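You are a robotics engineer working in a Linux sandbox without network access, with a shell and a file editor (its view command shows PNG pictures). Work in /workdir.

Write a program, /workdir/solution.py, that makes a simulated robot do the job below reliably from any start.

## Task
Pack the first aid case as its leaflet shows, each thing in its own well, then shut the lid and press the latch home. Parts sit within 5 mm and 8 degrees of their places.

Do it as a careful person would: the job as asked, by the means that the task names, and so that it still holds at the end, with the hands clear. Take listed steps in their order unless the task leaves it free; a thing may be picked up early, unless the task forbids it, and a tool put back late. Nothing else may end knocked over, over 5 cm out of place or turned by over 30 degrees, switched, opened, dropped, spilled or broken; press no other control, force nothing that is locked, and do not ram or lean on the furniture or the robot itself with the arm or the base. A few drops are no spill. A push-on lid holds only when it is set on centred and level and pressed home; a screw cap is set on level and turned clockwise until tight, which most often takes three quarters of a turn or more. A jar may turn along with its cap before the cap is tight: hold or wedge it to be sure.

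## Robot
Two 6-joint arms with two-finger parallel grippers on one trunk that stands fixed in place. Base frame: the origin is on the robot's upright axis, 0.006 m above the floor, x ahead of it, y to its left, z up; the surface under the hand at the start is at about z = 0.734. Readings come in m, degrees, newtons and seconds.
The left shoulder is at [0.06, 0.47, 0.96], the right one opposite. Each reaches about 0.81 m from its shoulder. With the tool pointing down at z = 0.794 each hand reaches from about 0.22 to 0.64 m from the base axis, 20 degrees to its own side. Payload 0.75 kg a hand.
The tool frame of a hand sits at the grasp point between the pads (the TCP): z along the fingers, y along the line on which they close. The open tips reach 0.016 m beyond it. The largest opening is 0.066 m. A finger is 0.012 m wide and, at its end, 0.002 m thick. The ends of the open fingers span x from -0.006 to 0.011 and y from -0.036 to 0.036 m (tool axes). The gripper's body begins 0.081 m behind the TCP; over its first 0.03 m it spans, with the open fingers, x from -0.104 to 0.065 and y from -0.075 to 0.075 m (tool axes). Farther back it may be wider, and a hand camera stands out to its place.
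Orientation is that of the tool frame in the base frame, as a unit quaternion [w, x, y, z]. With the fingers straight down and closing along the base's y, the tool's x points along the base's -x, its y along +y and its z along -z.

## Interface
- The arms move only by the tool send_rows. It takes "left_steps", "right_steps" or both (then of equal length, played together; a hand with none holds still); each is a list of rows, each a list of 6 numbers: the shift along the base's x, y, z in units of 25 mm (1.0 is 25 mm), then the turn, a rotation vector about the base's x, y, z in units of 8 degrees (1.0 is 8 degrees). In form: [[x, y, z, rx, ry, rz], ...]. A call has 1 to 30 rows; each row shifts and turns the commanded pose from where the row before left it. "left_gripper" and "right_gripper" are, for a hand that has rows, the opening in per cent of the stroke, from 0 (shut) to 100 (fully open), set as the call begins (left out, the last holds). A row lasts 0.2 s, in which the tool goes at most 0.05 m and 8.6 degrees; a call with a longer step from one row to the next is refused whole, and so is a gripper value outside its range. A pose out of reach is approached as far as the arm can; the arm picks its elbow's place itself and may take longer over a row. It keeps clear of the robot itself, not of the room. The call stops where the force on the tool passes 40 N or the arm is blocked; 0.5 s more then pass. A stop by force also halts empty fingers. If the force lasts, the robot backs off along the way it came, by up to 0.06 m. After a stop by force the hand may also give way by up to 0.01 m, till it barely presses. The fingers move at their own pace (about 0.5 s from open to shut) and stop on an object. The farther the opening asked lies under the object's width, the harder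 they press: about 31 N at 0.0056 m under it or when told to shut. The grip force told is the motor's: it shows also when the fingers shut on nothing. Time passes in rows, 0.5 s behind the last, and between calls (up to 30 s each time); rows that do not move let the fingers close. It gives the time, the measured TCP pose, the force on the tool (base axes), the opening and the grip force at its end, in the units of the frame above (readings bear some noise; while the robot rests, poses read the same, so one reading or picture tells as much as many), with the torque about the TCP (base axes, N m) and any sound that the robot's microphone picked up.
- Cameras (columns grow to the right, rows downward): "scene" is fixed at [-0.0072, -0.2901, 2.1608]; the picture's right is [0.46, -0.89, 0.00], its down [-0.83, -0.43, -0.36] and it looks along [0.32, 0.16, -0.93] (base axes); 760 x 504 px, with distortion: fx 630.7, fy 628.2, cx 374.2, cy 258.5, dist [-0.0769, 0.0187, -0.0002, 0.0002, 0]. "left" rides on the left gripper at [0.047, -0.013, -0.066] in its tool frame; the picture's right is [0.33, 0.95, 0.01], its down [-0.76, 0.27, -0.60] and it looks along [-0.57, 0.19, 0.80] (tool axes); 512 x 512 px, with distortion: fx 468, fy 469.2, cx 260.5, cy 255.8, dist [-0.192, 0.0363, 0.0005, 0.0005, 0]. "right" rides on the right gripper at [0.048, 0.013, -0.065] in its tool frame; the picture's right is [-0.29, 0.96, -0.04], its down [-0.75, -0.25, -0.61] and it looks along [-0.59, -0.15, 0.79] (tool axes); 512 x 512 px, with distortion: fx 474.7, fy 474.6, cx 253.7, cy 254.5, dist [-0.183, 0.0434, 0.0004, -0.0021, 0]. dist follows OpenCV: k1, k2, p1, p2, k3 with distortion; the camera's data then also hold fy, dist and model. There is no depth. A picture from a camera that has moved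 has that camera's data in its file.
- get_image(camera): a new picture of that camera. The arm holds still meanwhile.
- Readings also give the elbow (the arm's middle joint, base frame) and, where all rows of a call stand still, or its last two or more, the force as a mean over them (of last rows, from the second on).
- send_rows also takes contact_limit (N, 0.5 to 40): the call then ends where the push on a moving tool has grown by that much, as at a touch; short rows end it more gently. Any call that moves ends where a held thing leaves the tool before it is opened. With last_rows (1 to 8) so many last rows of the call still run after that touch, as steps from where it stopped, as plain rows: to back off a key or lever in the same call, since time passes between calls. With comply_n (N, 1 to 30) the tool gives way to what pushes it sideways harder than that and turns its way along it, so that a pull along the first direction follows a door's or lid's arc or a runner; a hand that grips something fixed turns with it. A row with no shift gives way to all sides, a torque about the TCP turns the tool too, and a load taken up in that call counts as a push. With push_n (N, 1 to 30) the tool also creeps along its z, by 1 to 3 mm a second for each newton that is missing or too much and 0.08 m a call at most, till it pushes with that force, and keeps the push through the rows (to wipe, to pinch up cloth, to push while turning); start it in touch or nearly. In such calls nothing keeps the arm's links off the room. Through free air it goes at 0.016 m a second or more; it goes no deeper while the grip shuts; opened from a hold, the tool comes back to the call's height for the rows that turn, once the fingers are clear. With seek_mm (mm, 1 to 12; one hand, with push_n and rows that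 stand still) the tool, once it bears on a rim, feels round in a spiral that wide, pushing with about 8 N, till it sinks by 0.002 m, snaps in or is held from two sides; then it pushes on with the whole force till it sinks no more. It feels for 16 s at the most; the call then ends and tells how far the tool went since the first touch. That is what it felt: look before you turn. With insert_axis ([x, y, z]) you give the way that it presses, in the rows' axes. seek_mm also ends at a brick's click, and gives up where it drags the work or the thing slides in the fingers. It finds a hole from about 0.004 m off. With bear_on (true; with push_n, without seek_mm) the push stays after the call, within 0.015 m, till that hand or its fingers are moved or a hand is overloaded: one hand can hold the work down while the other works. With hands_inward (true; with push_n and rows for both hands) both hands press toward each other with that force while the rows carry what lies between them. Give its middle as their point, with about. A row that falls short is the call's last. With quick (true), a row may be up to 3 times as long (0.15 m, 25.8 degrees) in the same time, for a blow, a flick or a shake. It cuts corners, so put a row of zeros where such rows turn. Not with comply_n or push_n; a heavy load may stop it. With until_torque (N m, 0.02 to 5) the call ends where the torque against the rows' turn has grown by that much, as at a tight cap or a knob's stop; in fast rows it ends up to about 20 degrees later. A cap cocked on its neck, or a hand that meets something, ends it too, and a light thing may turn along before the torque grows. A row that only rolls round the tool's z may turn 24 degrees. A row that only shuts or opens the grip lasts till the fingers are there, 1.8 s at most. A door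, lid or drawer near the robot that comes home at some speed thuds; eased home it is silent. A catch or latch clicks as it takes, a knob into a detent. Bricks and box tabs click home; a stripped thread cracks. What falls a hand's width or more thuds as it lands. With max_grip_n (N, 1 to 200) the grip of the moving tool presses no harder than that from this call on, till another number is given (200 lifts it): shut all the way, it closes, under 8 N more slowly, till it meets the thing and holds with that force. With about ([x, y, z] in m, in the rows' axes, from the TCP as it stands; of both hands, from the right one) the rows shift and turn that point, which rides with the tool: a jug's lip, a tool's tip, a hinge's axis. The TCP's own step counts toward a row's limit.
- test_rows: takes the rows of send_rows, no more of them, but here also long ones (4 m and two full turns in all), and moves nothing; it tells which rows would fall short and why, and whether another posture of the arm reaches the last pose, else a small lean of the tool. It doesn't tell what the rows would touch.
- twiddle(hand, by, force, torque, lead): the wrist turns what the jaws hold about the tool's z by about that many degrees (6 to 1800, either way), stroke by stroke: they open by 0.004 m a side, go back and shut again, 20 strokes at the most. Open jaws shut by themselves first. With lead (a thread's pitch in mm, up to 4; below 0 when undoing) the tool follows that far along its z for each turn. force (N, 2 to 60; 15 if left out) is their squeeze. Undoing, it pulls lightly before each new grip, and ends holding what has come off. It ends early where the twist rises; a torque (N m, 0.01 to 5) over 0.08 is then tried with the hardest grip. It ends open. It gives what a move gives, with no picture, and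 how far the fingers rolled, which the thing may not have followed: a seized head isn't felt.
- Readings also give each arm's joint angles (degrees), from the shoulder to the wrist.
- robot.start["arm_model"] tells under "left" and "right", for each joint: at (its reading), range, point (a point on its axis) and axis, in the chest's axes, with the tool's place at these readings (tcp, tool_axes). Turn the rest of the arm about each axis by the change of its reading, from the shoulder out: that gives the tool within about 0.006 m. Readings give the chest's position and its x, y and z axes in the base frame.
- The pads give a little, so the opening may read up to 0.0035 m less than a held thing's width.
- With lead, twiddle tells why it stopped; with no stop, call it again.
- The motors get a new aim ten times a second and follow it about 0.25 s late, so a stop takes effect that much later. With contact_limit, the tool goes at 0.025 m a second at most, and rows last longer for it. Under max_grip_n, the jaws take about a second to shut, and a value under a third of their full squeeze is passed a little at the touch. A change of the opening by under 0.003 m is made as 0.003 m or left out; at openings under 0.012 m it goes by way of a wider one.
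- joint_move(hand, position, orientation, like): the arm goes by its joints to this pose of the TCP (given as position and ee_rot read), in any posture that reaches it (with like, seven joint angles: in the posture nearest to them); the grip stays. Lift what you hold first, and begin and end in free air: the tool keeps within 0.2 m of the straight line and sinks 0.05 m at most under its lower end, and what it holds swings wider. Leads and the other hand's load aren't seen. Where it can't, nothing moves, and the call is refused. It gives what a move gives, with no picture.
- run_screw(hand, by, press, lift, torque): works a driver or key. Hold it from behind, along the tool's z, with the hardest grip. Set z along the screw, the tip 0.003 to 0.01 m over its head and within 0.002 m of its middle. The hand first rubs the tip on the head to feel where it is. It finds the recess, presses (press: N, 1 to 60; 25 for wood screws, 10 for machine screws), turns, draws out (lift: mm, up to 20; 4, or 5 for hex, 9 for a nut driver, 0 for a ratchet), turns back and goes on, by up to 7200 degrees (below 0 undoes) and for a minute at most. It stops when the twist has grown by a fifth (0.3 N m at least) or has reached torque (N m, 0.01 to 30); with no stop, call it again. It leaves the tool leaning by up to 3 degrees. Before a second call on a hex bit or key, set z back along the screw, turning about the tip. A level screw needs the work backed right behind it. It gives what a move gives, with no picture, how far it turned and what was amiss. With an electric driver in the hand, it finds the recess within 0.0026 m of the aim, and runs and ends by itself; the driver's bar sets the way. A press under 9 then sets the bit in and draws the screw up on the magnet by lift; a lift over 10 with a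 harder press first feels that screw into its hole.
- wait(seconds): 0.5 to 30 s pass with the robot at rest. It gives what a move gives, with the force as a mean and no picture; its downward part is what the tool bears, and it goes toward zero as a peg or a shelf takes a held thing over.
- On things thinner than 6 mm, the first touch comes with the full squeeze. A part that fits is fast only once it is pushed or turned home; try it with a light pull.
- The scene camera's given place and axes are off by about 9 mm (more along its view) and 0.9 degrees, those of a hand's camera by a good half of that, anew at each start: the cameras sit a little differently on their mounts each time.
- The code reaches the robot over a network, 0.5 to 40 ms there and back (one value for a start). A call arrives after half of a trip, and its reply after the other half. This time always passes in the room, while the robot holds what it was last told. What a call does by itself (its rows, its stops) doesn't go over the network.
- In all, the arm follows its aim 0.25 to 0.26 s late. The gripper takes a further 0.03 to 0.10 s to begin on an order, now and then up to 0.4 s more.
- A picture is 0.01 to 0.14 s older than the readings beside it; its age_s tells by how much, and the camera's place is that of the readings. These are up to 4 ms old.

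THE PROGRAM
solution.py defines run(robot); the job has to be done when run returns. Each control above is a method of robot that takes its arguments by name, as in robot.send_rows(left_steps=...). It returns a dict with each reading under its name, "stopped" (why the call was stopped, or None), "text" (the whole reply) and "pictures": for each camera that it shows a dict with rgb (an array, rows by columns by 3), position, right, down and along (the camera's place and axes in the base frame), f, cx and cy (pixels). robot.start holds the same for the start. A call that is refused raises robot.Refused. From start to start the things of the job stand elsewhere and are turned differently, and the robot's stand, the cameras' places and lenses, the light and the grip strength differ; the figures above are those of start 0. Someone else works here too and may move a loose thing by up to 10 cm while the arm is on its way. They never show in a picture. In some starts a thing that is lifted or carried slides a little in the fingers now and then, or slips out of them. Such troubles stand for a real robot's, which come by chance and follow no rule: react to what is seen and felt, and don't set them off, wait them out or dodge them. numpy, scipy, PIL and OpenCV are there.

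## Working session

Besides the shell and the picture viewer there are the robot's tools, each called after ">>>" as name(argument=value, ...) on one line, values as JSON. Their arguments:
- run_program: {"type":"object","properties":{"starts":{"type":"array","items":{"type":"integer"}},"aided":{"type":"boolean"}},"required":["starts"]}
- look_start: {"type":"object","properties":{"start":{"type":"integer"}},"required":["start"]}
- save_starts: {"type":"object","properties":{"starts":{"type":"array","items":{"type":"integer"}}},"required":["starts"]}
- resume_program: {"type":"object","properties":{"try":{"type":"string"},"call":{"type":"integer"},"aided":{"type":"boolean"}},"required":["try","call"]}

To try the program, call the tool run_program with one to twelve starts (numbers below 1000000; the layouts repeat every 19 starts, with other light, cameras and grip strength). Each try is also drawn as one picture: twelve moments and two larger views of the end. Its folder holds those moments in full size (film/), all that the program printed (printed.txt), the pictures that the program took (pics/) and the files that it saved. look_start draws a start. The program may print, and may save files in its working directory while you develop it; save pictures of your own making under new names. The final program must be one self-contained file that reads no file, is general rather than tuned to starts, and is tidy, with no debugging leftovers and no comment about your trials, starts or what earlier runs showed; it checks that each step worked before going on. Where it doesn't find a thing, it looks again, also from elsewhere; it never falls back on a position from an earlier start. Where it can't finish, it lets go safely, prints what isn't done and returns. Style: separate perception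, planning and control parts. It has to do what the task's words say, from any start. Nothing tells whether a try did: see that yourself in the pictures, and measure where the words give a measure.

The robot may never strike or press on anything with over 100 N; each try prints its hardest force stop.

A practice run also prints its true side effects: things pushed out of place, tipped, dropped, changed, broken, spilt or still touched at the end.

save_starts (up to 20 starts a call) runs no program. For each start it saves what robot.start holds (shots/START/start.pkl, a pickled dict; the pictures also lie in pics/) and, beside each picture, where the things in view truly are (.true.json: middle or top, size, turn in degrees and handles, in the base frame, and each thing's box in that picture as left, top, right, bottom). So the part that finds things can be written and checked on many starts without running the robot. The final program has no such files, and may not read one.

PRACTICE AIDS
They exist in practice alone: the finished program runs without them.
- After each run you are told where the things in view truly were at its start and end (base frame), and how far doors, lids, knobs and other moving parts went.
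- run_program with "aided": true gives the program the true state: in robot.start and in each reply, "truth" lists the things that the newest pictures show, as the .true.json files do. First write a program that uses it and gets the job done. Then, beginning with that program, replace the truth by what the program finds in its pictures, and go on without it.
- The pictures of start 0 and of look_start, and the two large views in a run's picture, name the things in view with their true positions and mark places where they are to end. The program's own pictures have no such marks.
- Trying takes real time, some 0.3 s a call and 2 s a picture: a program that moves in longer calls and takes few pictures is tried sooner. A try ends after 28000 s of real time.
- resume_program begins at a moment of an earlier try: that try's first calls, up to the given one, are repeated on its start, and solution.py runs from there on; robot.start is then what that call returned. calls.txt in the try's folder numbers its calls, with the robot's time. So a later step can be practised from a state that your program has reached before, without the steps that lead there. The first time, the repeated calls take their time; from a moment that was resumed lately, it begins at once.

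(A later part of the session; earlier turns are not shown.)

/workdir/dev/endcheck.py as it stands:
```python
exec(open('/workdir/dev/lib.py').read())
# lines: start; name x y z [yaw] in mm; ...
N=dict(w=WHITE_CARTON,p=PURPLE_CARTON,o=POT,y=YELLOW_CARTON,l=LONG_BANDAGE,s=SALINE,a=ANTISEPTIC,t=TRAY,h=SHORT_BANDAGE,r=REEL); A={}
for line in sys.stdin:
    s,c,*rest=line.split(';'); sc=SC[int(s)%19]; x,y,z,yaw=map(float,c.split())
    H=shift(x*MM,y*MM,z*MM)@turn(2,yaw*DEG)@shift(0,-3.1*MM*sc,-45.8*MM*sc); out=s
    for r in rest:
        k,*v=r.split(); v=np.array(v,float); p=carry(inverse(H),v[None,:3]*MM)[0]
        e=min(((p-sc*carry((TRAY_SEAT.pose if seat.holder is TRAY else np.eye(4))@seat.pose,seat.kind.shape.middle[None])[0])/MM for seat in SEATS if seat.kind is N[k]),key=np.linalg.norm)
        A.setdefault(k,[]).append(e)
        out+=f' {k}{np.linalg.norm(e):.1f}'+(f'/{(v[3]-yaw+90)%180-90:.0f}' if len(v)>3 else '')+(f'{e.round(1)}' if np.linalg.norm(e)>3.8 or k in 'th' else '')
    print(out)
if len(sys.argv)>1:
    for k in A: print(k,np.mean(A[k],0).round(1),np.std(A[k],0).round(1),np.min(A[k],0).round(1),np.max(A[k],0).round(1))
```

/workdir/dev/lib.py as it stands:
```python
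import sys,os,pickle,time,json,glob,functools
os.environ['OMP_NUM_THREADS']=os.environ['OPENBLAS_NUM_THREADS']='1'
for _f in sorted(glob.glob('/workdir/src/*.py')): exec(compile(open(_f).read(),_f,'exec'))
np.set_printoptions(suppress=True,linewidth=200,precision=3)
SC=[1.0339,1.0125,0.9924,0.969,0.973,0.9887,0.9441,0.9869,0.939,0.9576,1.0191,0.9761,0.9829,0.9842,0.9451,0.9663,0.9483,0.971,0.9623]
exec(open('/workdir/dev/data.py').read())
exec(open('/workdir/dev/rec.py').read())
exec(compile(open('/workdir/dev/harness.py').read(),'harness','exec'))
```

>>> run_program(starts=[11400,11401,11404,11408,11409,11412,11403])

```text
start 11400: the program ran to its end; ended at 1917 s after 733 calls; force stops 0; side effects: none; picture: runs/095_start11400/film.png
truly, at the start (base frame, m): first aid case middle [0.419, -0.03, 0.784], turned 177.0 degrees; white dressing carton middle [0.312, -0.163, 0.753], turned 87.0 degrees; purple lozenge carton middle [0.368, 0.301, 0.76], turned 135.0 degrees; yellow plaster carton middle [0.445, 0.336, 0.774], turned 23.0 degrees; small saline bottle middle [0.62, 0.296, 0.795], turned -180.0 degrees; small antiseptic bottle middle [0.288, 0.116, 0.795], turned 84.0 degrees; red balm pot middle [0.504, -0.375, 0.757], turned -78.0 degrees; long crepe bandage middle [0.513, 0.373, 0.749]; long crepe bandage middle [0.522, 0.114, 0.749]; long crepe bandage middle [0.587, 0.2, 0.749]; lift out tray middle [0.355, -0.318, 0.748], turned -61.0 degrees; short crepe bandage middle [0.375, 0.211, 0.747]; plaster tape reel middle [0.46, -0.199, 0.748], turned 101.0 degrees; plaster tape reel middle [0.38, -0.525, 0.748], turned 125.0 degrees; green latch middle [0.412, -0.191, 1.011], turned to 70.0 degrees (shut 0.0, open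 80.0); case lid middle [0.412, -0.176, 0.909], turned to 110.0 degrees (shut 0.0, open 110.0)
truly, at the end (base frame, m): first aid case middle [0.388, -0.043, 0.784], turned -157.0 degrees; white dressing carton middle [0.473, -0.005, 0.758], turned 23.0 degrees; yellow plaster carton middle [0.332, -0.064, 0.78], turned -157.0 degrees; small saline bottle middle [0.303, -0.121, 0.8], turned 114.0 degrees; small antiseptic bottle middle [0.272, -0.046, 0.8], turned -178.0 degrees; red balm pot middle [0.407, 0.008, 0.763], turned 44.0 degrees; long crepe bandage middle [0.371, -0.048, 0.79]; long crepe bandage middle [0.392, -0.096, 0.79]; long crepe bandage middle [0.349, 0.002, 0.79]; lift out tray middle [0.454, -0.012, 0.815], turned -157.0 degrees; short crepe bandage middle [0.418, -0.03, 0.818]; plaster tape reel middle [0.457, 0.033, 0.819], turned 34.0 degrees; plaster tape reel middle [0.488, -0.04, 0.819], turned -40.0 degrees
truly, parts that move: green latch turns from 0 (shut) to 80 (open) degrees: 70 at the start, -0 to 70.1 on the way, -0 at the end; case lid turns from 0 (shut) to 110 (open) degrees: 110 at the start, -0 to 110 on the way, -0 at the end; green case handle turns from 0 (shut) to 90 (open) degrees: 0.1 at the start, -0 to 0.4 on the way, -0 at the end
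Setback: no free way for the arm.
The case is packed, shut and latched.

start 11401: the program ran to its end; ended at 2068 s after 729 calls; force stops 0; side effects: none; picture: runs/095_start11401/film.png
truly, at the start (base frame, m): first aid case middle [0.46, -0.057, 0.784], turned -80.0 degrees; white dressing carton middle [0.505, -0.453, 0.754], turned 130.0 degrees; purple lozenge carton middle [0.364, 0.341, 0.761], turned -84.0 degrees; yellow plaster carton middle [0.547, 0.125, 0.775], turned 77.0 degrees; small saline bottle middle [0.421, 0.17, 0.795], turned 67.0 degrees; small antiseptic bottle middle [0.28, 0.094, 0.795], turned 39.0 degrees; red balm pot middle [0.525, -0.284, 0.758], turned 18.0 degrees; long crepe bandage middle [0.46, 0.305, 0.75]; long crepe bandage middle [0.26, 0.269, 0.75]; long crepe bandage middle [0.589, 0.304, 0.75]; lift out tray middle [0.401, -0.305, 0.75], turned -85.0 degrees; short crepe bandage middle [0.357, 0.263, 0.748]; plaster tape reel middle [0.565, -0.363, 0.749], turned -148.0 degrees; plaster tape reel middle [0.634, -0.154, 0.749], turned -99.0 degrees; green latch middle [0.615, -0.029, 1.007], turned to 70.0 degrees (shut 0.0, open 80.0); case lid middle [0.601, -0.032, 0.907], turned to 110.0 degrees (shut 0.0, open 110.0)
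truly, at the end (base frame, m): first aid case middle [0.406, -0.059, 0.784], turned -105.0 degrees; white dressing carton middle [0.427, 0.03, 0.759], turned -106.0 degrees; yellow plaster carton middle [0.389, -0.114, 0.78], turned 75.0 degrees; small saline bottle middle [0.414, -0.171, 0.8], turned 96.0 degrees; small antiseptic bottle middle [0.338, -0.149, 0.8], turned -148.0 degrees; red balm pot middle [0.38, -0.013, 0.764], turned 2.0 degrees; long crepe bandage middle [0.399, -0.073, 0.79]; long crepe bandage middle [0.448, -0.087, 0.79]; long crepe bandage middle [0.349, -0.061, 0.79]; lift out tray middle [0.423, 0.01, 0.815], turned -105.0 degrees; short crepe bandage middle [0.414, -0.029, 0.818]; plaster tape reel middle [0.465, 0.02, 0.818], turned 156.0 degrees; plaster tape reel middle [0.391, 0.039, 0.818], turned -168.0 degrees
truly, parts that move: green latch turns from 0 (shut) to 80 (open) degrees: 70 at the start, -0 to 70 on the way, -0 at the end; case lid turns from 0 (shut) to 110 (open) degrees: 110 at the start, -0 to 110 on the way, -0 at the end; green case handle turns from 0 (shut) to 90 (open) degrees: 0 at the start, 0 to 0.1 on the way, -0 at the end
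Setback: the purple lozenge carton is not where it should be.
Setback: the short crepe bandage is not where it should be.
The case is packed, shut and latched.

start 11404: the program ran to its end; ended at 1653 s after 657 calls; force stops 0; side effects: none; picture: runs/095_start11404/film.png
truly, at the start (base frame, m): first aid case middle [0.541, 0.026, 0.791], turned 31.0 degrees; white dressing carton middle [0.384, -0.484, 0.762], turned -38.0 degrees; purple lozenge carton middle [0.574, -0.18, 0.769], turned 24.0 degrees; yellow plaster carton middle [0.701, 0.265, 0.782], turned 159.0 degrees; small saline bottle middle [0.324, -0.093, 0.802], turned -4.0 degrees; small antiseptic bottle middle [0.362, 0.365, 0.802], turned -36.0 degrees; red balm pot middle [0.351, 0.011, 0.766], turned -167.0 degrees; long crepe bandage middle [0.436, 0.247, 0.759]; long crepe bandage middle [0.558, 0.361, 0.759]; long crepe bandage middle [0.299, 0.143, 0.759]; lift out tray middle [0.365, -0.288, 0.758], turned -2.0 degrees; short crepe bandage middle [0.552, -0.308, 0.757]; plaster tape reel middle [0.507, -0.503, 0.758], turned -165.0 degrees; plaster tape reel middle [0.481, 0.398, 0.758], turned 123.0 degrees; green latch middle [0.463, 0.156, 1.006], turned to 70.0 degrees (shut 0.0, open 80.0); case lid middle [0.47, 0.144, 0.91], turned to 110.0 degrees (shut 0.0, open 110.0)
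truly, at the end (base frame, m): first aid case middle [0.411, 0.018, 0.791], turned 4.0 degrees; purple lozenge carton middle [0.374, 0.044, 0.774], turned 5.0 degrees; yellow plaster carton middle [0.467, 0.02, 0.788], turned 4.0 degrees; small saline bottle middle [0.51, 0.061, 0.807], turned 58.0 degrees; small antiseptic bottle middle [0.514, -0.017, 0.807], turned 74.0 degrees; red balm pot middle [0.378, -0.021, 0.772], turned 154.0 degrees; long crepe bandage middle [0.427, 0.016, 0.797]; long crepe bandage middle [0.422, 0.067, 0.797]; long crepe bandage middle [0.431, -0.033, 0.798]; lift out tray middle [0.343, 0.009, 0.821], turned 4.0 degrees; short crepe bandage middle [0.38, 0.013, 0.824]; plaster tape reel middle [0.321, 0.043, 0.825], turned 41.0 degrees; plaster tape reel middle [0.326, -0.03, 0.825], turned 129.0 degrees
truly, parts that move: green latch turns from 0 (shut) to 80 (open) degrees: 70 at the start, -0 to 70 on the way, -0 at the end; case lid turns from 0 (shut) to 110 (open) degrees: 110 at the start, -0 to 110 on the way, -0 at the end; green case handle turns from 0 (shut) to 90 (open) degrees: 0 at the start, 0 to 0.1 on the way, -0 at the end
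The case is packed, shut and latched.

start 11408: the program ran to its end; ended at 1759 s after 655 calls; force stops 0; side effects: none; picture: runs/095_start11408/film.png
truly, at the start (base frame, m): first aid case middle [0.524, 0.003, 0.788], turned -30.0 degrees; white dressing carton middle [0.44, -0.376, 0.759], turned -61.0 degrees; purple lozenge carton middle [0.565, -0.389, 0.766], turned 99.0 degrees; yellow plaster carton middle [0.342, 0.222, 0.779], turned -1.0 degrees; small saline bottle middle [0.573, 0.33, 0.798], turned -157.0 degrees; small antiseptic bottle middle [0.419, 0.555, 0.798], turned 23.0 degrees; red balm pot middle [0.67, 0.206, 0.764], turned -114.0 degrees; long crepe bandage middle [0.477, 0.252, 0.756]; long crepe bandage middle [0.276, 0.437, 0.756]; long crepe bandage middle [0.401, 0.339, 0.756]; lift out tray middle [0.411, -0.217, 0.756], turned -62.0 degrees; short crepe bandage middle [0.54, -0.271, 0.754]; plaster tape reel middle [0.309, -0.148, 0.755], turned 52.0 degrees; plaster tape reel middle [0.573, 0.231, 0.755], turned 13.0 degrees; green latch middle [0.597, 0.129, 0.995], turned to 70.0 degrees (shut 0.0, open 80.0); case lid middle [0.59, 0.118, 0.901], turned to 110.0 degrees (shut 0.0, open 110.0)
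truly, at the end (base frame, m): first aid case middle [0.425, 0.003, 0.788], turned -19.0 degrees; white dressing carton middle [0.344, 0.028, 0.764], turned 161.0 degrees; purple lozenge carton middle [0.403, 0.039, 0.771], turned -20.0 degrees; yellow plaster carton middle [0.475, -0.017, 0.784], turned 161.0 degrees; small saline bottle middle [0.529, 0.003, 0.803], turned -82.0 degrees; small antiseptic bottle middle [0.505, -0.067, 0.803], turned -115.0 degrees; red balm pot middle [0.382, -0.02, 0.769], turned -162.0 degrees; long crepe bandage middle [0.425, -0.051, 0.793]; long crepe bandage middle [0.439, -0.005, 0.793]; long crepe bandage middle [0.455, 0.041, 0.793]; lift out tray middle [0.362, 0.022, 0.816], turned -19.0 degrees; short crepe bandage middle [0.399, 0.01, 0.818]; plaster tape reel middle [0.332, -0.006, 0.82], turned -145.0 degrees; plaster tape reel middle [0.357, 0.061, 0.82], turned 177.0 degrees
truly, parts that move: green latch turns from 0 (shut) to 80 (open) degrees: 70 at the start, -0 to 70 on the way, -0 at the end; case lid turns from 0 (shut) to 110 (open) degrees: 110 at the start, -0 to 110 on the way, -0 at the end; green case handle turns from 0 (shut) to 90 (open) degrees: 0 at the start, 0 to 0.1 on the way, -0 at the end
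Setback: the lift out tray is not where it should be.
The case is packed, shut and latched.

start 11409: the program ran to its end; ended at 1817 s after 703 calls; force stops 0; side effects: none; picture: runs/095_start11409/film.png
truly, at the start (base frame, m): first aid case middle [0.383, -0.036, 0.788], turned -84.0 degrees; white dressing carton middle [0.446, -0.48, 0.76], turned -93.0 degrees; purple lozenge carton middle [0.532, 0.147, 0.766], turned -60.0 degrees; yellow plaster carton middle [0.45, 0.154, 0.779], turned 7.0 degrees; small saline bottle middle [0.357, 0.341, 0.799], turned 20.0 degrees; small antiseptic bottle middle [0.308, 0.277, 0.799], turned -43.0 degrees; red balm pot middle [0.601, -0.239, 0.764], turned -158.0 degrees; long crepe bandage middle [0.54, 0.38, 0.756]; long crepe bandage middle [0.447, 0.335, 0.756]; long crepe bandage middle [0.646, 0.239, 0.756]; lift out tray middle [0.383, -0.276, 0.756], turned -81.0 degrees; short crepe bandage middle [0.624, -0.052, 0.754]; plaster tape reel middle [0.359, 0.166, 0.755], turned 178.0 degrees; plaster tape reel middle [0.567, -0.475, 0.755], turned 95.0 degrees; green latch middle [0.531, -0.02, 1.0], turned to 70.0 degrees (shut 0.0, open 80.0); case lid middle [0.518, -0.021, 0.905], turned to 110.0 degrees (shut 0.0, open 110.0)
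truly, at the end (base frame, m): first aid case middle [0.372, -0.041, 0.788], turned -107.0 degrees; white dressing carton middle [0.395, 0.044, 0.765], turned 74.0 degrees; yellow plaster carton middle [0.354, -0.093, 0.785], turned 73.0 degrees; small saline bottle middle [0.379, -0.146, 0.804], turned 77.0 degrees; small antiseptic bottle middle [0.304, -0.124, 0.804], turned 35.0 degrees; red balm pot middle [0.347, 0.003, 0.769], turned -121.0 degrees; long crepe bandage middle [0.364, -0.056, 0.794]; long crepe bandage middle [0.412, -0.069, 0.794]; long crepe bandage middle [0.317, -0.041, 0.794]; lift out tray middle [0.388, 0.025, 0.818], turned -107.0 degrees; short crepe bandage middle [0.378, -0.01, 0.819]; plaster tape reel middle [0.427, 0.033, 0.821], turned 40.0 degrees; plaster tape reel middle [0.359, 0.053, 0.821], turned -175.0 degrees
truly, parts that move: green latch turns from 0 (shut) to 80 (open) degrees: 70 at the start, -0 to 70 on the way, -0 at the end; case lid turns from 0 (shut) to 110 (open) degrees: 110 at the start, -0 to 110 on the way, -0 at the end; green case handle turns from 0 (shut) to 90 (open) degrees: 0 at the start, 0 to 0.1 on the way, -0 at the end
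The case is packed, shut and latched.

start 11412: the program ran to its end; ended at 1836 s after 717 calls; force stops 0; side effects: none; picture: runs/095_start11412/film.png
truly, at the start (base frame, m): first aid case middle [0.469, -0.17, 0.78], turned -89.0 degrees; white dressing carton middle [0.503, -0.454, 0.75], turned 107.0 degrees; purple lozenge carton middle [0.3, 0.036, 0.757], turned 166.0 degrees; yellow plaster carton middle [0.47, 0.262, 0.77], turned 10.0 degrees; small saline bottle middle [0.594, 0.16, 0.79], turned -122.0 degrees; small antiseptic bottle middle [0.612, -0.116, 0.79], turned 146.0 degrees; red balm pot middle [0.591, -0.292, 0.754], turned 76.0 degrees; long crepe bandage middle [0.283, -0.155, 0.746]; long crepe bandage middle [0.564, 0.034, 0.746]; long crepe bandage middle [0.348, 0.256, 0.746]; lift out tray middle [0.334, -0.397, 0.746], turned -94.0 degrees; short crepe bandage middle [0.351, -0.632, 0.745]; plaster tape reel middle [0.374, 0.206, 0.746], turned -126.0 degrees; plaster tape reel middle [0.529, -0.605, 0.746], turned 57.0 degrees; green latch middle [0.622, -0.168, 0.996], turned to 70.0 degrees (shut 0.0, open 80.0); case lid middle [0.608, -0.168, 0.899], turned to 110.0 degrees (shut 0.0, open 110.0)
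truly, at the end (base frame, m): first aid case middle [0.391, -0.053, 0.78], turned -114.0 degrees; white dressing carton middle [0.425, 0.032, 0.755], turned -114.0 degrees; yellow plaster carton middle [0.366, -0.102, 0.776], turned 66.0 degrees; small saline bottle middle [0.384, -0.161, 0.796], turned -132.0 degrees; small antiseptic bottle middle [0.311, -0.129, 0.796], turned 142.0 degrees; red balm pot middle [0.372, -0.005, 0.76], turned 111.0 degrees; long crepe bandage middle [0.428, -0.087, 0.786]; long crepe bandage middle [0.337, -0.047, 0.786]; long crepe bandage middle [0.383, -0.067, 0.786]; lift out tray middle [0.417, 0.01, 0.81], turned -114.0 degrees; short crepe bandage middle [0.401, -0.022, 0.812]; plaster tape reel middle [0.459, 0.014, 0.813], turned 148.0 degrees; plaster tape reel middle [0.392, 0.043, 0.813], turned 98.0 degrees
truly, parts that move: green latch turns from 0 (shut) to 80 (open) degrees: 70 at the start, 0 to 70 on the way, -0 at the end; case lid turns from 0 (shut) to 110 (open) degrees: 110 at the start, -0 to 110 on the way, -0 at the end; green case handle turns from 0 (shut) to 90 (open) degrees: 0 at the start, 0 to 0.2 on the way, -0 at the end
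The case is packed, shut and latched.

start 11403: the program ran to its end; ended at 1793 s after 669 calls; force stops 0; side effects: none; picture: runs/095_start11403/film.png
truly, at the start (base frame, m): first aid case middle [0.487, -0.025, 0.782], turned 161.0 degrees; white dressing carton middle [0.309, -0.461, 0.753], turned -35.0 degrees; purple lozenge carton middle [0.557, -0.29, 0.759], turned 95.0 degrees; yellow plaster carton middle [0.559, 0.448, 0.773], turned -39.0 degrees; small saline bottle middle [0.338, 0.207, 0.792], turned -55.0 degrees; small antiseptic bottle middle [0.678, 0.261, 0.792], turned 3.0 degrees; red balm pot middle [0.577, 0.332, 0.757], turned -176.0 degrees; long crepe bandage middle [0.292, 0.388, 0.749]; long crepe bandage middle [0.433, 0.481, 0.749]; long crepe bandage middle [0.531, 0.197, 0.749]; lift out tray middle [0.355, -0.264, 0.749], turned -179.0 degrees; short crepe bandage middle [0.367, 0.347, 0.747]; plaster tape reel middle [0.426, -0.465, 0.748], turned -86.0 degrees; plaster tape reel middle [0.486, -0.412, 0.748], turned 111.0 degrees; green latch middle [0.438, -0.167, 0.995], turned to 70.0 degrees (shut 0.0, open 80.0); case lid middle [0.443, -0.154, 0.899], turned to 110.0 degrees (shut 0.0, open 110.0)
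truly, at the end (base frame, m): first aid case middle [0.382, -0.055, 0.782], turned 174.0 degrees; white dressing carton middle [0.472, -0.061, 0.758], turned 175.0 degrees; purple lozenge carton middle [0.414, -0.087, 0.765], turned 175.0 degrees; yellow plaster carton middle [0.328, -0.048, 0.778], turned 175.0 degrees; small saline bottle middle [0.279, -0.081, 0.798], turned -161.0 degrees; small antiseptic bottle middle [0.287, -0.005, 0.798], turned -10.0 degrees; red balm pot middle [0.421, -0.022, 0.762], turned 147.0 degrees; long crepe bandage middle [0.372, -0.002, 0.788]; long crepe bandage middle [0.36, -0.098, 0.788]; long crepe bandage middle [0.367, -0.051, 0.788]; lift out tray middle [0.451, -0.058, 0.811], turned 174.0 degrees; short crepe bandage middle [0.414, -0.054, 0.813]; plaster tape reel middle [0.473, -0.024, 0.815], turned 74.0 degrees; plaster tape reel middle [0.466, -0.095, 0.815], turned 178.0 degrees
truly, parts that move: green latch turns from 0 (shut) to 80 (open) degrees: 70 at the start, -0 to 70 on the way, -0 at the end; case lid turns from 0 (shut) to 110 (open) degrees: 110 at the start, -0 to 110 on the way, -0 at the end; green case handle turns from 0 (shut) to 90 (open) degrees: 0 at the start, 0 to 0.1 on the way, -0 at the end
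Setback: no free way for the arm.
The case is packed, shut and latched.
```

```bash
cd /workdir && python3 dev/endcheck.py <<'E'
11400;388 -43 784 -157;w 473 -5 758 23;y 332 -64 780 -157;s 303 -121 800;a 272 -46 800;o 407 8 763;l 371 -48 790;l 392 -96 790;l 349 2 790;t 454 -12 815 -157;h 418 -30 818;r 457 33 819;r 488 -40 819
11401;406 -59 784 -105;w 427 30 759 -106;y 389 -114 780 75;s 414 -171 800;a 338 -149 800;o 380 -13 764;l 399 -73 790;l 448 -87 790;l 349 -61 790;t 423 10 815 -105;h 414 -29 818;r 465 20 818;r 391 39 818
11404;411 18 791 4;p 374 44 774 5;y 467 20 788 4;s 510 61 807;a 514 -17 807;o 378 -21 772;l 427 16 797;l 422 67 797;l 431 -33 798;t 343 9 821 4;h 380 13 824;r 321 43 825;r 326 -30 825
11408;425 3 788 -19;w 344 28 764 161;p 403 39 771 -20;y 475 -17 784 161;s 529 3 803;a 505 -67 803;o 382 -20 769;l 425 -51 793;l 439 -5 793;l 455 41 793;t 362 22 816 -19;h 399 10 818;r 332 -6 820;r 357 61 820
11409;372 -41 788 -107;w 395 44 765 74;y 354 -93 785 73;s 379 -146 804;a 304 -124 804;o 347 3 769;l 364 -56 794;l 412 -69 794;l 317 -41 794;t 388 25 818 -107;h 378 -10 819;r 427 33 821;r 359 53 821
11412;391 -53 780 -114;w 425 32 755 -114;y 366 -102 776 66;s 384 -161 796;a 311 -129 796;o 372 -5 760;l 428 -87 786;l 337 -47 786;l 383 -67 786;t 417 10 810 -114;h 401 -22 812;r 459 14 813;r 392 43 813
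11403;382 -55 782 174;w 472 -61 758 175;p 414 -87 765 175;y 328 -48 778 175;s 279 -81 798;a 287 -5 798;o 421 -22 762;l 372 -2 788;l 360 -98 788;l 367 -51 788;t 451 -58 811 174;h 414 -54 813;r 473 -24 815;r 466 -95 815
E
cat runs/095_start11400/printed.txt; cat runs/095_start11403/printed.txt
```

```text
11400 w2.6/0 y1.0/0 s2.3 a2.3 o0.9 l2.1 l1.8 l2.1 t1.5/0[-1.3  0.5  0.4] h3.7[-1.8  3.   1.4] r2.4 r2.3
11401 w1.7/-1 y1.2/0 s1.6 a1.5 o1.3 l2.3 l2.1 l1.7 t2.2/0[-1.   1.7  1. ] h3.8[-0.8  3.1  2.1] r2.7 r2.2
11404 p0.6/1 y1.2/0 s1.1 a1.1 o0.2 l1.4 l2.6 l0.8 t2.0/0[-1.1 -1.2  1.2] h3.2[-2.2  0.2  2.4] r3.9[-1.5 -2.4  2.8] r4.0[-1.6 -2.4  2.8]
11408 w2.1/0 p2.2/-1 y0.9/0 s1.4 a1.4 o1.3 l2.8 l2.0 l2.1 t0.9/0[-0.8  0.4  0.2] h1.7[1.2 1.1 0.4] r2.5 r1.9
11409 w0.2/1 y1.0/0 s2.7 a0.3 o0.7 l1.4 l1.5 l1.3 t2.5/0[-1.5 -1.   1.7] h2.9[-2.8 -0.4  0.8] r3.5 r2.6
11412 w1.9/0 y1.6/0 s1.9 a0.8 o0.7 l1.5 l2.2 l2.0 t1.5/0[-0.1  1.2  0.9] h3.2[-3.  -0.4  1. ] r2.3 r2.5
11403 w1.4/1 p0.5/1 y2.1/1 s1.6 a1.8 o1.0 l1.8 l2.4 l1.7 t2.3/0[-1.9 -1.2  0.3] h3.1[-2.7 -1.3  0.5] r2.4 r3.5
Setback: no free way for the arm.
The case is packed, shut and latched.
Setback: no free way for the arm.
The case is packed, shut and latched.
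```

View /workdir/runs/095_start11400/film.png

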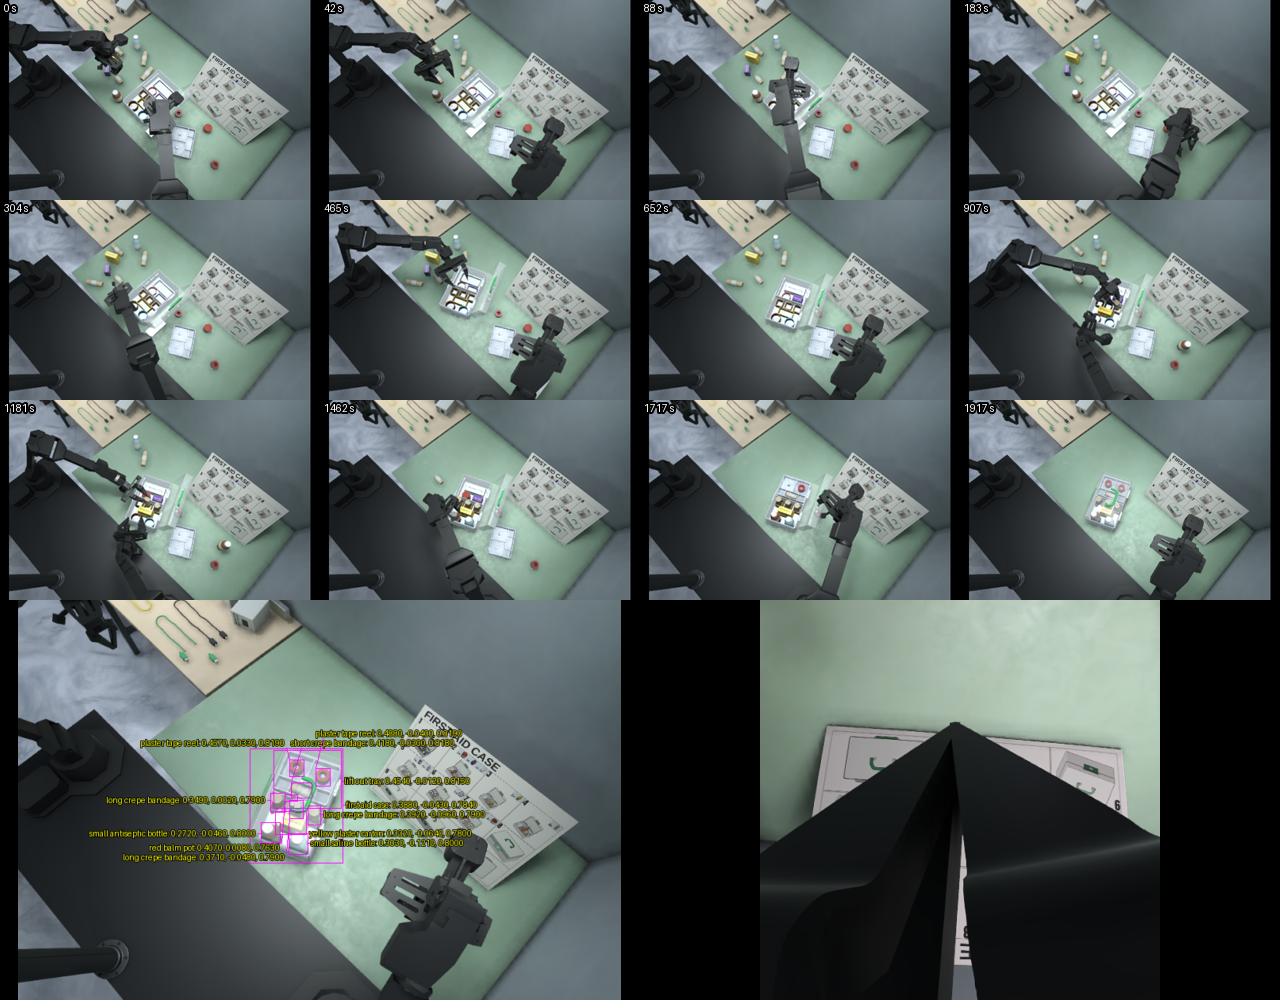

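```bash
cd /workdir && cat src/*.py | diff -q - solution.py; diff -q solution.py tmp/solution_v7.py; ls runs | tail -10
```

```text
093_start9517
093_start9518
093_start9535
095_start11400
095_start11401
095_start11403
095_start11404
095_start11408
095_start11409
095_start11412
```

>>> run_program(starts=[13302,13305,13307,13310,13314,13316,13318])

```text
start 13302: the program ran to its end; ended at 1993 s after 729 calls; force stops 0; side effects: none; picture: runs/096_start13302/film.png
truly, at the start (base frame, m): first aid case middle [0.398, -0.271, 0.797], turned -95.0 degrees; white dressing carton middle [0.366, -0.612, 0.767], turned 87.0 degrees; purple lozenge carton middle [0.615, -0.591, 0.774], turned -5.0 degrees; yellow plaster carton middle [0.594, -0.14, 0.787], turned 139.0 degrees; small saline bottle middle [0.28, -0.07, 0.807], turned -148.0 degrees; small antiseptic bottle middle [0.446, 0.057, 0.807], turned -8.0 degrees; red balm pot middle [0.449, 0.152, 0.771], turned 114.0 degrees; long crepe bandage middle [0.472, -0.012, 0.763]; long crepe bandage middle [0.401, -0.08, 0.763]; long crepe bandage middle [0.334, 0.229, 0.763]; lift out tray middle [0.462, -0.504, 0.763], turned -101.0 degrees; short crepe bandage middle [0.604, -0.676, 0.761]; plaster tape reel middle [0.573, -0.355, 0.762], turned 72.0 degrees; plaster tape reel middle [0.641, 0.021, 0.762], turned -87.0 degrees; green latch middle [0.551, -0.284, 1.015], turned to 70.0 degrees (shut 0.0, open 80.0); case lid middle [0.537, -0.283, 0.917], turned to 110.0 degrees (shut 0.0, open 110.0)
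truly, at the end (base frame, m): first aid case middle [0.34, -0.095, 0.797], turned -85.0 degrees; white dressing carton middle [0.33, -0.006, 0.772], turned -85.0 degrees; yellow plaster carton middle [0.343, -0.15, 0.793], turned 95.0 degrees; small saline bottle middle [0.387, -0.193, 0.813], turned -155.0 degrees; small antiseptic bottle middle [0.308, -0.202, 0.813], turned -128.0 degrees; red balm pot middle [0.3, -0.062, 0.777], turned 113.0 degrees; long crepe bandage middle [0.338, -0.113, 0.803]; long crepe bandage middle [0.289, -0.116, 0.803]; long crepe bandage middle [0.389, -0.107, 0.803]; lift out tray middle [0.331, -0.026, 0.827], turned -84.0 degrees; short crepe bandage middle [0.335, -0.065, 0.829]; plaster tape reel middle [0.292, -0.009, 0.83], turned -27.0 degrees; green case handle middle [0.362, -0.094, 0.891], turned to -0.0 degrees (shut 0.0, open 90.0); case lid middle [0.337, -0.095, 0.876], turned to -0.0 degrees (shut 0.0, open 110.0)
truly, parts that move: green latch turns from 0 (shut) to 80 (open) degrees: 70 at the start, -0 to 70.1 on the way, -0 at the end; case lid turns from 0 (shut) to 110 (open) degrees: 110 at the start, -0 to 110 on the way, -0 at the end; green case handle turns from 0 (shut) to 90 (open) degrees: 0 at the start, 0 to 0.1 on the way, -0 at the end
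The case is packed, shut and latched.

start 13305: the program ran to its end; ended at 1791 s after 694 calls; force stops 0; side effects: none; picture: runs/096_start13305/film.png
truly, at the start (base frame, m): first aid case middle [0.523, -0.054, 0.791], turned -49.0 degrees; white dressing carton middle [0.396, -0.459, 0.762], turned -29.0 degrees; purple lozenge carton middle [0.322, -0.151, 0.768], turned 38.0 degrees; yellow plaster carton middle [0.448, 0.415, 0.782], turned -79.0 degrees; small saline bottle middle [0.484, 0.227, 0.802], turned -166.0 degrees; small antiseptic bottle middle [0.322, -0.019, 0.802], turned -94.0 degrees; red balm pot middle [0.54, -0.362, 0.766], turned -119.0 degrees; long crepe bandage middle [0.572, 0.285, 0.758]; long crepe bandage middle [0.32, 0.139, 0.758]; long crepe bandage middle [0.444, 0.16, 0.758]; lift out tray middle [0.376, -0.291, 0.758], turned -99.0 degrees; short crepe bandage middle [0.345, 0.285, 0.756]; plaster tape reel middle [0.534, -0.284, 0.757], turned 63.0 degrees; case lid middle [0.628, 0.038, 0.911], turned to 110.0 degrees (shut 0.0, open 110.0); green latch middle [0.639, 0.048, 1.009], turned to 70.0 degrees (shut 0.0, open 80.0); green case handle middle [0.633, 0.041, 0.883], turned to 0.0 degrees (shut 0.0, open 90.0)
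truly, at the end (base frame, m): first aid case middle [0.454, -0.03, 0.791], turned -68.0 degrees; white dressing carton middle [0.416, 0.052, 0.767], turned 112.0 degrees; yellow plaster carton middle [0.473, -0.083, 0.787], turned 112.0 degrees; small saline bottle middle [0.525, -0.112, 0.807], turned 130.0 degrees; small antiseptic bottle middle [0.454, -0.141, 0.807], turned 2.0 degrees; long crepe bandage middle [0.41, -0.065, 0.797]; long crepe bandage middle [0.457, -0.046, 0.797]; long crepe bandage middle [0.504, -0.028, 0.797]; lift out tray middle [0.424, 0.032, 0.821], turned -68.0 degrees; short crepe bandage middle [0.436, -0.003, 0.824]; plaster tape reel middle [0.383, 0.036, 0.825], turned 6.0 degrees
truly, parts that move: case lid turns from 0 (shut) to 110 (open) degrees: 110 at the start, -0 to 110 on the way, -0 at the end; green latch turns from 0 (shut) to 80 (open) degrees: 70 at the start, -0 to 70 on the way, -0 at the end; green case handle turns from 0 (shut) to 90 (open) degrees: 0 at the start, 0 to 0.1 on the way, -0 at the end
The case is packed, shut and latched.

start 13307: the program ran to its end; ended at 1773 s after 620 calls; force stops 0; side effects: none; picture: runs/096_start13307/film.png
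truly, at the start (base frame, m): first aid case middle [0.5, 0.062, 0.796], turned 165.0 degrees; white dressing carton middle [0.499, -0.309, 0.767], turned -7.0 degrees; purple lozenge carton middle [0.55, 0.352, 0.774], turned 4.0 degrees; yellow plaster carton middle [0.432, -0.42, 0.787], turned 34.0 degrees; small saline bottle middle [0.436, 0.468, 0.807], turned 17.0 degrees; small antiseptic bottle middle [0.442, 0.342, 0.807], turned -56.0 degrees; red balm pot middle [0.385, 0.334, 0.771], turned -2.0 degrees; long crepe bandage middle [0.313, 0.228, 0.763]; long crepe bandage middle [0.295, 0.355, 0.763]; long crepe bandage middle [0.614, 0.446, 0.763]; lift out tray middle [0.373, -0.251, 0.763], turned -81.0 degrees; short crepe bandage middle [0.248, 0.448, 0.761]; plaster tape reel middle [0.327, -0.397, 0.762], turned -120.0 degrees; plaster tape reel middle [0.593, -0.161, 0.762], turned -97.0 degrees; green latch middle [0.46, -0.086, 1.014], turned to 70.0 degrees (shut 0.0, open 80.0); case lid middle [0.464, -0.073, 0.916], turned to 110.0 degrees (shut 0.0, open 110.0)
truly, at the end (base frame, m): first aid case middle [0.39, -0.034, 0.796], turned -170.0 degrees; white dressing carton middle [0.479, -0.016, 0.772], turned -171.0 degrees; yellow plaster carton middle [0.334, -0.042, 0.793], turned -170.0 degrees; small saline bottle middle [0.296, -0.085, 0.812], turned -139.0 degrees; small antiseptic bottle middle [0.282, -0.011, 0.812], turned 43.0 degrees; red balm pot middle [0.418, 0.008, 0.777], turned -26.0 degrees; long crepe bandage middle [0.373, -0.034, 0.803]; long crepe bandage middle [0.365, 0.016, 0.803]; long crepe bandage middle [0.382, -0.085, 0.803]; lift out tray middle [0.458, -0.019, 0.827], turned -170.0 degrees; short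 crepe bandage middle [0.417, -0.027, 0.829]; plaster tape reel middle [0.483, -0.054, 0.83], turned 22.0 degrees; plaster tape reel middle [0.471, 0.021, 0.83], turned -160.0 degrees
truly, parts that move: green latch turns from 0 (shut) to 80 (open) degrees: 70 at the start, -0 to 70 on the way, -0 at the end; case lid turns from 0 (shut) to 110 (open) degrees: 110 at the start, -0 to 110 on the way, -0 at the end; green case handle turns from 0 (shut) to 90 (open) degrees: 0 at the start, 0 to 0.1 on the way, -0 at the end
The case is packed, shut and latched.

start 13310: the program ran to its end; ended at 2336 s after 860 calls; force stops 0; side effects: none; picture: runs/096_start13310/film.png
truly, at the start (base frame, m): first aid case middle [0.57, -0.007, 0.794], turned -4.0 degrees; white dressing carton middle [0.317, -0.414, 0.763], turned -154.0 degrees; purple lozenge carton middle [0.36, -0.043, 0.77], turned -106.0 degrees; yellow plaster carton middle [0.579, -0.379, 0.784], turned -174.0 degrees; small saline bottle middle [0.685, 0.293, 0.805], turned -113.0 degrees; small antiseptic bottle middle [0.641, 0.187, 0.805], turned -125.0 degrees; red balm pot middle [0.489, 0.398, 0.768], turned 105.0 degrees; long crepe bandage middle [0.475, 0.244, 0.759]; long crepe bandage middle [0.323, 0.316, 0.759]; long crepe bandage middle [0.634, 0.36, 0.759]; lift out tray middle [0.386, -0.228, 0.759], turned -77.0 degrees; short crepe bandage middle [0.342, 0.056, 0.758]; plaster tape reel middle [0.486, -0.353, 0.759], turned 70.0 degrees; plaster tape reel middle [0.416, -0.434, 0.759], turned 152.0 degrees; green latch middle [0.581, 0.151, 1.018], turned to 70.0 degrees (shut 0.0, open 80.0); case lid middle [0.58, 0.136, 0.917], turned to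 110.0 degrees (shut 0.0, open 110.0)
truly, at the end (base frame, m): first aid case middle [0.486, 0.091, 0.794], turned -33.0 degrees; white dressing carton middle [0.408, 0.14, 0.769], turned 147.0 degrees; yellow plaster carton middle [0.533, 0.055, 0.79], turned 146.0 degrees; small saline bottle middle [0.594, 0.063, 0.81], turned -137.0 degrees; small antiseptic bottle middle [0.551, -0.003, 0.81], turned -127.0 degrees; red balm pot middle [0.435, 0.078, 0.773], turned -26.0 degrees; long crepe bandage middle [0.471, 0.035, 0.8]; long crepe bandage middle [0.528, 0.123, 0.8]; long crepe bandage middle [0.499, 0.079, 0.8]; lift out tray middle [0.425, 0.127, 0.825], turned -33.0 degrees; short crepe bandage middle [0.461, 0.109, 0.827]; plaster tape reel middle [0.388, 0.107, 0.828], turned -114.0 degrees; plaster tape reel middle [0.429, 0.169, 0.828], turned -9.0 degrees
truly, parts that move: green latch turns from 0 (shut) to 80 (open) degrees: 70 at the start, -0 to 70.1 on the way, -0 at the end; case lid turns from 0 (shut) to 110 (open) degrees: 110 at the start, -0 to 110 on the way, -0 at the end; green case handle turns from 0 (shut) to 90 (open) degrees: 0 at the start, 0 to 0.3 on the way, -0 at the end
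Setback: the short crepe bandage is not where it should be.
Setback: the short crepe bandage sits askew.
Setback: the grip on the short crepe bandage failed.
Setback: the grip on the short crepe bandage failed.
Setback: the grip on the short crepe bandage failed.
Setback: the short crepe bandage is not where it should be.
Setback: the grip on the short crepe bandage failed.
Setback: the short crepe bandage is not where it should be.
The case is packed, shut and latched.

start 13314: the program ran to its end; ended at 1644 s after 633 calls; force stops 0; side effects: none; picture: runs/096_start13314/film.png
truly, at the start (base frame, m): first aid case middle [0.554, -0.038, 0.795], turned 172.0 degrees; white dressing carton middle [0.36, -0.471, 0.766], turned 131.0 degrees; purple lozenge carton middle [0.441, 0.212, 0.773], turned -26.0 degrees; yellow plaster carton middle [0.729, 0.225, 0.786], turned 150.0 degrees; small saline bottle middle [0.582, 0.43, 0.805], turned 81.0 degrees; small antiseptic bottle middle [0.422, 0.445, 0.805], turned -7.0 degrees; red balm pot middle [0.34, -0.364, 0.77], turned 114.0 degrees; long crepe bandage middle [0.338, 0.188, 0.763]; long crepe bandage middle [0.535, 0.163, 0.763]; long crepe bandage middle [0.343, 0.348, 0.763]; lift out tray middle [0.478, -0.234, 0.762], turned 89.0 degrees; short crepe bandage middle [0.588, -0.401, 0.761]; plaster tape reel middle [0.448, -0.417, 0.762], turned -15.0 degrees; plaster tape reel middle [0.488, 0.346, 0.762], turned 174.0 degrees; green latch middle [0.534, -0.183, 1.003], turned to 70.0 degrees (shut 0.0, open 80.0); case lid middle [0.536, -0.17, 0.909], turned to 110.0 degrees (shut 0.0, open 110.0)
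truly, at the end (base frame, m): first aid case middle [0.42, -0.072, 0.795], turned -174.0 degrees; white dressing carton middle [0.506, -0.061, 0.771], turned -174.0 degrees; purple lozenge carton middle [0.457, -0.098, 0.778], turned 6.0 degrees; yellow plaster carton middle [0.365, -0.075, 0.791], turned 5.0 degrees; small saline bottle middle [0.327, -0.116, 0.81], turned -15.0 degrees; small antiseptic bottle middle [0.319, -0.042, 0.81], turned -142.0 degrees; red balm pot middle [0.45, -0.033, 0.775], turned -76.0 degrees; long crepe bandage middle [0.407, -0.117, 0.8]; long crepe bandage middle [0.404, -0.072, 0.801]; long crepe bandage middle [0.4, -0.023, 0.8]; lift out tray middle [0.485, -0.064, 0.823], turned -174.0 degrees; short crepe bandage middle [0.45, -0.068, 0.825]; plaster tape reel middle [0.507, -0.097, 0.827], turned 146.0 degrees; plaster tape reel middle [0.499, -0.028, 0.827], turned -153.0 degrees
truly, parts that move: green latch turns from 0 (shut) to 80 (open) degrees: 70 at the start, -0 to 70 on the way, -0 at the end; case lid turns from 0 (shut) to 110 (open) degrees: 110 at the start, -0 to 110 on the way, -0 at the end; green case handle turns from 0 (shut) to 90 (open) degrees: 0 at the start, 0 to 0.1 on the way, -0 at the end
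The case is packed, shut and latched.

start 13316: the program ran to its end; ended at 1706 s after 655 calls; force stops 0; side effects: none; picture: runs/096_start13316/film.png
truly, at the start (base frame, m): first aid case middle [0.515, -0.041, 0.783], turned 4.0 degrees; white dressing carton middle [0.355, -0.528, 0.755], turned 4.0 degrees; purple lozenge carton middle [0.268, -0.501, 0.761], turned 180.0 degrees; yellow plaster carton middle [0.469, 0.212, 0.774], turned 108.0 degrees; small saline bottle middle [0.493, 0.135, 0.793], turned 74.0 degrees; small antiseptic bottle middle [0.639, 0.376, 0.793], turned 161.0 degrees; red balm pot middle [0.68, 0.171, 0.759], turned -15.0 degrees; long crepe bandage middle [0.325, 0.137, 0.751]; long crepe bandage middle [0.608, 0.257, 0.751]; long crepe bandage middle [0.503, 0.354, 0.751]; lift out tray middle [0.359, -0.284, 0.751], turned -8.0 degrees; short crepe bandage middle [0.378, 0.276, 0.749]; plaster tape reel middle [0.456, -0.333, 0.75], turned -41.0 degrees; plaster tape reel middle [0.533, -0.405, 0.75], turned 86.0 degrees; green latch middle [0.504, 0.106, 0.992], turned to 70.0 degrees (shut 0.0, open 80.0); case lid middle [0.505, 0.093, 0.898], turned to 110.0 degrees (shut 0.0, open 110.0)
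truly, at the end (base frame, m): first aid case middle [0.424, -0.026, 0.783], turned -21.0 degrees; yellow plaster carton middle [0.475, -0.048, 0.779], turned 159.0 degrees; small saline bottle middle [0.528, -0.029, 0.798], turned 172.0 degrees; small antiseptic bottle middle [0.501, -0.099, 0.798], turned -180.0 degrees; long crepe bandage middle [0.438, -0.032, 0.789]; long crepe bandage middle [0.422, -0.079, 0.789]; long crepe bandage middle [0.456, 0.011, 0.789]; lift out tray middle [0.361, -0.005, 0.812], turned -21.0 degrees; short crepe bandage middle [0.399, -0.016, 0.814]; plaster tape reel middle [0.356, 0.035, 0.815], turned 172.0 degrees; plaster tape reel middle [0.331, -0.031, 0.815], turned -88.0 degrees
truly, parts that move: green latch turns from 0 (shut) to 80 (open) degrees: 70 at the start, -0 to 70 on the way, -0 at the end; case lid turns from 0 (shut) to 110 (open) degrees: 110 at the start, -0 to 110 on the way, -0 at the end; green case handle turns from 0 (shut) to 90 (open) degrees: 0 at the start, 0 to 0.1 on the way, -0 at the end
The case is packed, shut and latched.

start 13318: the program ran to its end; ended at 1602 s after 627 calls; force stops 0; side effects: none; picture: runs/096_start13318/film.png
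truly, at the start (base frame, m): first aid case middle [0.466, -0.052, 0.778], turned -89.0 degrees; white dressing carton middle [0.612, -0.419, 0.749], turned -4.0 degrees; purple lozenge carton middle [0.556, 0.37, 0.756], turned 92.0 degrees; yellow plaster carton middle [0.571, 0.299, 0.769], turned -43.0 degrees; small saline bottle middle [0.603, 0.1, 0.789], turned 48.0 degrees; small antiseptic bottle middle [0.606, 0.17, 0.789], turned 26.0 degrees; red balm pot middle [0.395, -0.308, 0.754], turned -22.0 degrees; long crepe bandage middle [0.479, 0.178, 0.746]; long crepe bandage middle [0.294, 0.239, 0.746]; long crepe bandage middle [0.353, 0.166, 0.746]; lift out tray middle [0.474, -0.49, 0.745], turned 120.0 degrees; short crepe bandage middle [0.601, -0.231, 0.744]; plaster tape reel middle [0.28, 0.311, 0.745], turned 113.0 degrees; plaster tape reel middle [0.604, -0.167, 0.745], turned 110.0 degrees; green latch middle [0.616, -0.049, 0.99], turned to 70.0 degrees (shut 0.0, open 80.0); case lid middle [0.602, -0.049, 0.895], turned to 110.0 degrees (shut 0.0, open 110.0)
truly, at the end (base frame, m): first aid case middle [0.412, -0.057, 0.778], turned -88.0 degrees; white dressing carton middle [0.406, 0.033, 0.754], turned -89.0 degrees; purple lozenge carton middle [0.44, -0.021, 0.761], turned 90.0 degrees; yellow plaster carton middle [0.412, -0.111, 0.774], turned -89.0 degrees; small saline bottle middle [0.451, -0.155, 0.794], turned 64.0 degrees; small antiseptic bottle middle [0.374, -0.156, 0.794], turned 8.0 degrees; red balm pot middle [0.375, -0.022, 0.759], turned -138.0 degrees; long crepe bandage middle [0.459, -0.071, 0.784]; long crepe bandage middle [0.362, -0.073, 0.784]; long crepe bandage middle [0.41, -0.072, 0.784];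 lift out tray middle [0.408, 0.011, 0.808], turned -88.0 degrees; short crepe bandage middle [0.41, -0.024, 0.809]; plaster tape reel middle [0.444, 0.031, 0.811], turned -17.0 degrees; plaster tape reel middle [0.372, 0.028, 0.811], turned 24.0 degrees
truly, parts that move: green latch turns from 0 (shut) to 80 (open) degrees: 70 at the start, -0 to 70 on the way, -0 at the end; case lid turns from 0 (shut) to 110 (open) degrees: 110 at the start, -0 to 110 on the way, -0 at the end; green case handle turns from 0 (shut) to 90 (open) degrees: 0 at the start, 0 to 0.1 on the way, -0 at the end
The case is packed, shut and latched.
```

```bash
cd /workdir && python3 dev/endcheck.py <<'E'
13302;340 -95 797 -85;w 330 -6 772 -85;y 343 -150 793 95;s 387 -193 813;a 308 -202 813;o 300 -62 777;l 338 -113 803;l 289 -116 803;l 389 -107 803;t 331 -26 827 -84;h 335 -65 829;r 292 -9 830
13305;454 -30 791 -68;w 416 52 767 112;y 473 -83 787 112;s 525 -112 807;a 454 -141 807;l 410 -65 797;l 457 -46 797;l 504 -28 797;t 424 32 821 -68;h 436 -3 824;r 383 36 825
13307;390 -34 796 -170;w 479 -16 772 -171;y 334 -42 793 -170;s 296 -85 812;a 282 -11 812;o 418 8 777;l 373 -34 803;l 365 16 803;l 382 -85 803;t 458 -19 827 -170;h 417 -27 829;r 483 -54 830;r 471 21 830
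13310;486 91 794 -33;w 408 140 769 147;y 533 55 790 146;s 594 63 810;a 551 -3 810;o 435 78 773;l 471 35 800;l 528 123 800;l 499 79 800;t 425 127 825 -33;h 461 109 827;r 388 107 828;r 429 169 828
13314;420 -72 795 -174;w 506 -61 771 -174;p 457 -98 778 6;y 365 -75 791 5;s 327 -116 810;a 319 -42 810;o 450 -33 775;l 407 -117 800;l 404 -72 801;l 400 -23 800;t 485 -64 823 -174;h 450 -68 825;r 507 -97 827;r 499 -28 827
13316;424 -26 783 -21;y 475 -48 779 159;s 528 -29 798;a 501 -99 798;l 438 -32 789;l 422 -79 789;l 456 11 789;t 361 -5 812 -21;h 399 -16 814;r 356 35 815;r 331 -31 815
13318;412 -57 778 -88;w 406 33 754 -89;p 440 -21 761 90;y 412 -111 774 -89;s 451 -155 794;a 374 -156 794;o 375 -22 759;l 459 -71 784;l 362 -73 784;l 410 -72 784;t 408 11 808 -88;h 410 -24 809;r 444 31 811;r 372 28 811
E
ls runs/096_start13305 runs/096_start13305/film; ls runs/096_start13305/pics | wc -l; ls runs/096_start13302/pics | wc -l; cat dev/lastpics.py; cat dev/events.py
```

```text
13302 w2.1/0 y2.3/0 s2.6 a1.6 o0.6 l1.9 l2.0 l1.5 t1.1/1[-0.8  0.1  0.6] h1.2[-0.6  0.7  0.7] r2.0
13305 w1.5/0 y1.1/0 s1.2 a1.0 l1.5 l1.5 l1.6 t1.7/0[-0.3 -1.5  0.7] h4.5[-2.2 -3.5  1.9] r2.4
13307 w0.8/-1 y1.3/0 s2.4 a1.0 o1.5 l0.5 l0.7 l1.3 t2.2/0[-1.3  0.1  1.8] h2.7[1.7 0.9 1.9] r3.0 r2.8
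13310 w2.3/0 y1.7/-1 s2.2 a1.3 o1.9 l1.9 l1.9 l1.7 t0.9/0[-0.2  0.1  0.8] h4.7[-0.3  4.6  0.9] r2.0 r1.5
13314 w1.6/0 p2.1/0 y1.2/-1 s1.5 a1.3 o1.5 l3.5 l1.7 l2.4 t1.8/0[-0.1  1.8  0. ] h2.9[-2.   2.1  0.2] r2.1 r3.5
13316 y1.6/0 s1.1 a1.2 l2.7 l2.2 l1.4 t1.2/0[-0.7 -0.   0.9] h3.8[1.4 3.3 1.1] r1.9 r1.8
13318 w2.0/-1 p1.0/-2 y1.8/-1 s0.8 a2.3 o1.2 l1.3 l2.9 l1.8 t2.5/0[-1.5  1.4  1.5] h4.8[-4.3  2.1  0.7] r3.1 r3.1
runs/096_start13305:
calls.txt
film
film.png
pics
printed.txt
solution.py

runs/096_start13305/film:
00_0s.png
01_43s.png
02_96s.png
03_156s.png
04_250s.png
05_414s.png
06_579s.png
07_897s.png
08_1059s.png
09_1255s.png
10_1551s.png
11_1791s.png
372
402
# lastpics.py DIR from to  (indices into the sorted pictures) -> tmp/show.png
import sys,glob,cv2,numpy as np,os
ims=[]; a=sys.argv[1:]; size=int(os.environ.get('S',250)); cols=int(os.environ.get('C',6))
for d,i,j in zip(a[::3],a[1::3],a[2::3]):
    fs=sorted([f for f in glob.glob(f'runs/{d}/pics/*.png') if 'scene' not in f],key=lambda f:int(os.path.basename(f).split('_')[0]))
    for k in list(range(len(fs)))[int(i):int(j) or None]:
        im=cv2.resize(cv2.imread(fs[k]),(size,size),interpolation=cv2.INTER_AREA); cv2.putText(im,f'{d[-4:]} #{k} '+os.path.basename(fs[k])[:-4],(3,12),0,.4,(0,0,255)); ims.append(im)
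ims+=[0*ims[0]]*(-len(ims)%cols)
cv2.imwrite('tmp/show.png',np.vstack([np.hstack(ims[i:i+cols]) for i in range(0,len(ims),cols)]))
# runs of looks (pictures 2-3 calls apart) after the survey: where something was searched for
import sys
for d in sys.argv[1:]:
    L=[l.split()[-1] for l in open(f'runs/{d}/calls.txt')]; P=[i for i,k in enumerate(L) if k=='get_image']; out=[]; a=0
    for k in range(1,len(P)+1):
        if k==len(P) or P[k]-P[k-1]>3:
            if k-a>=8: out.append((a+2,k+2))
            a=k
    print(d,out)
```

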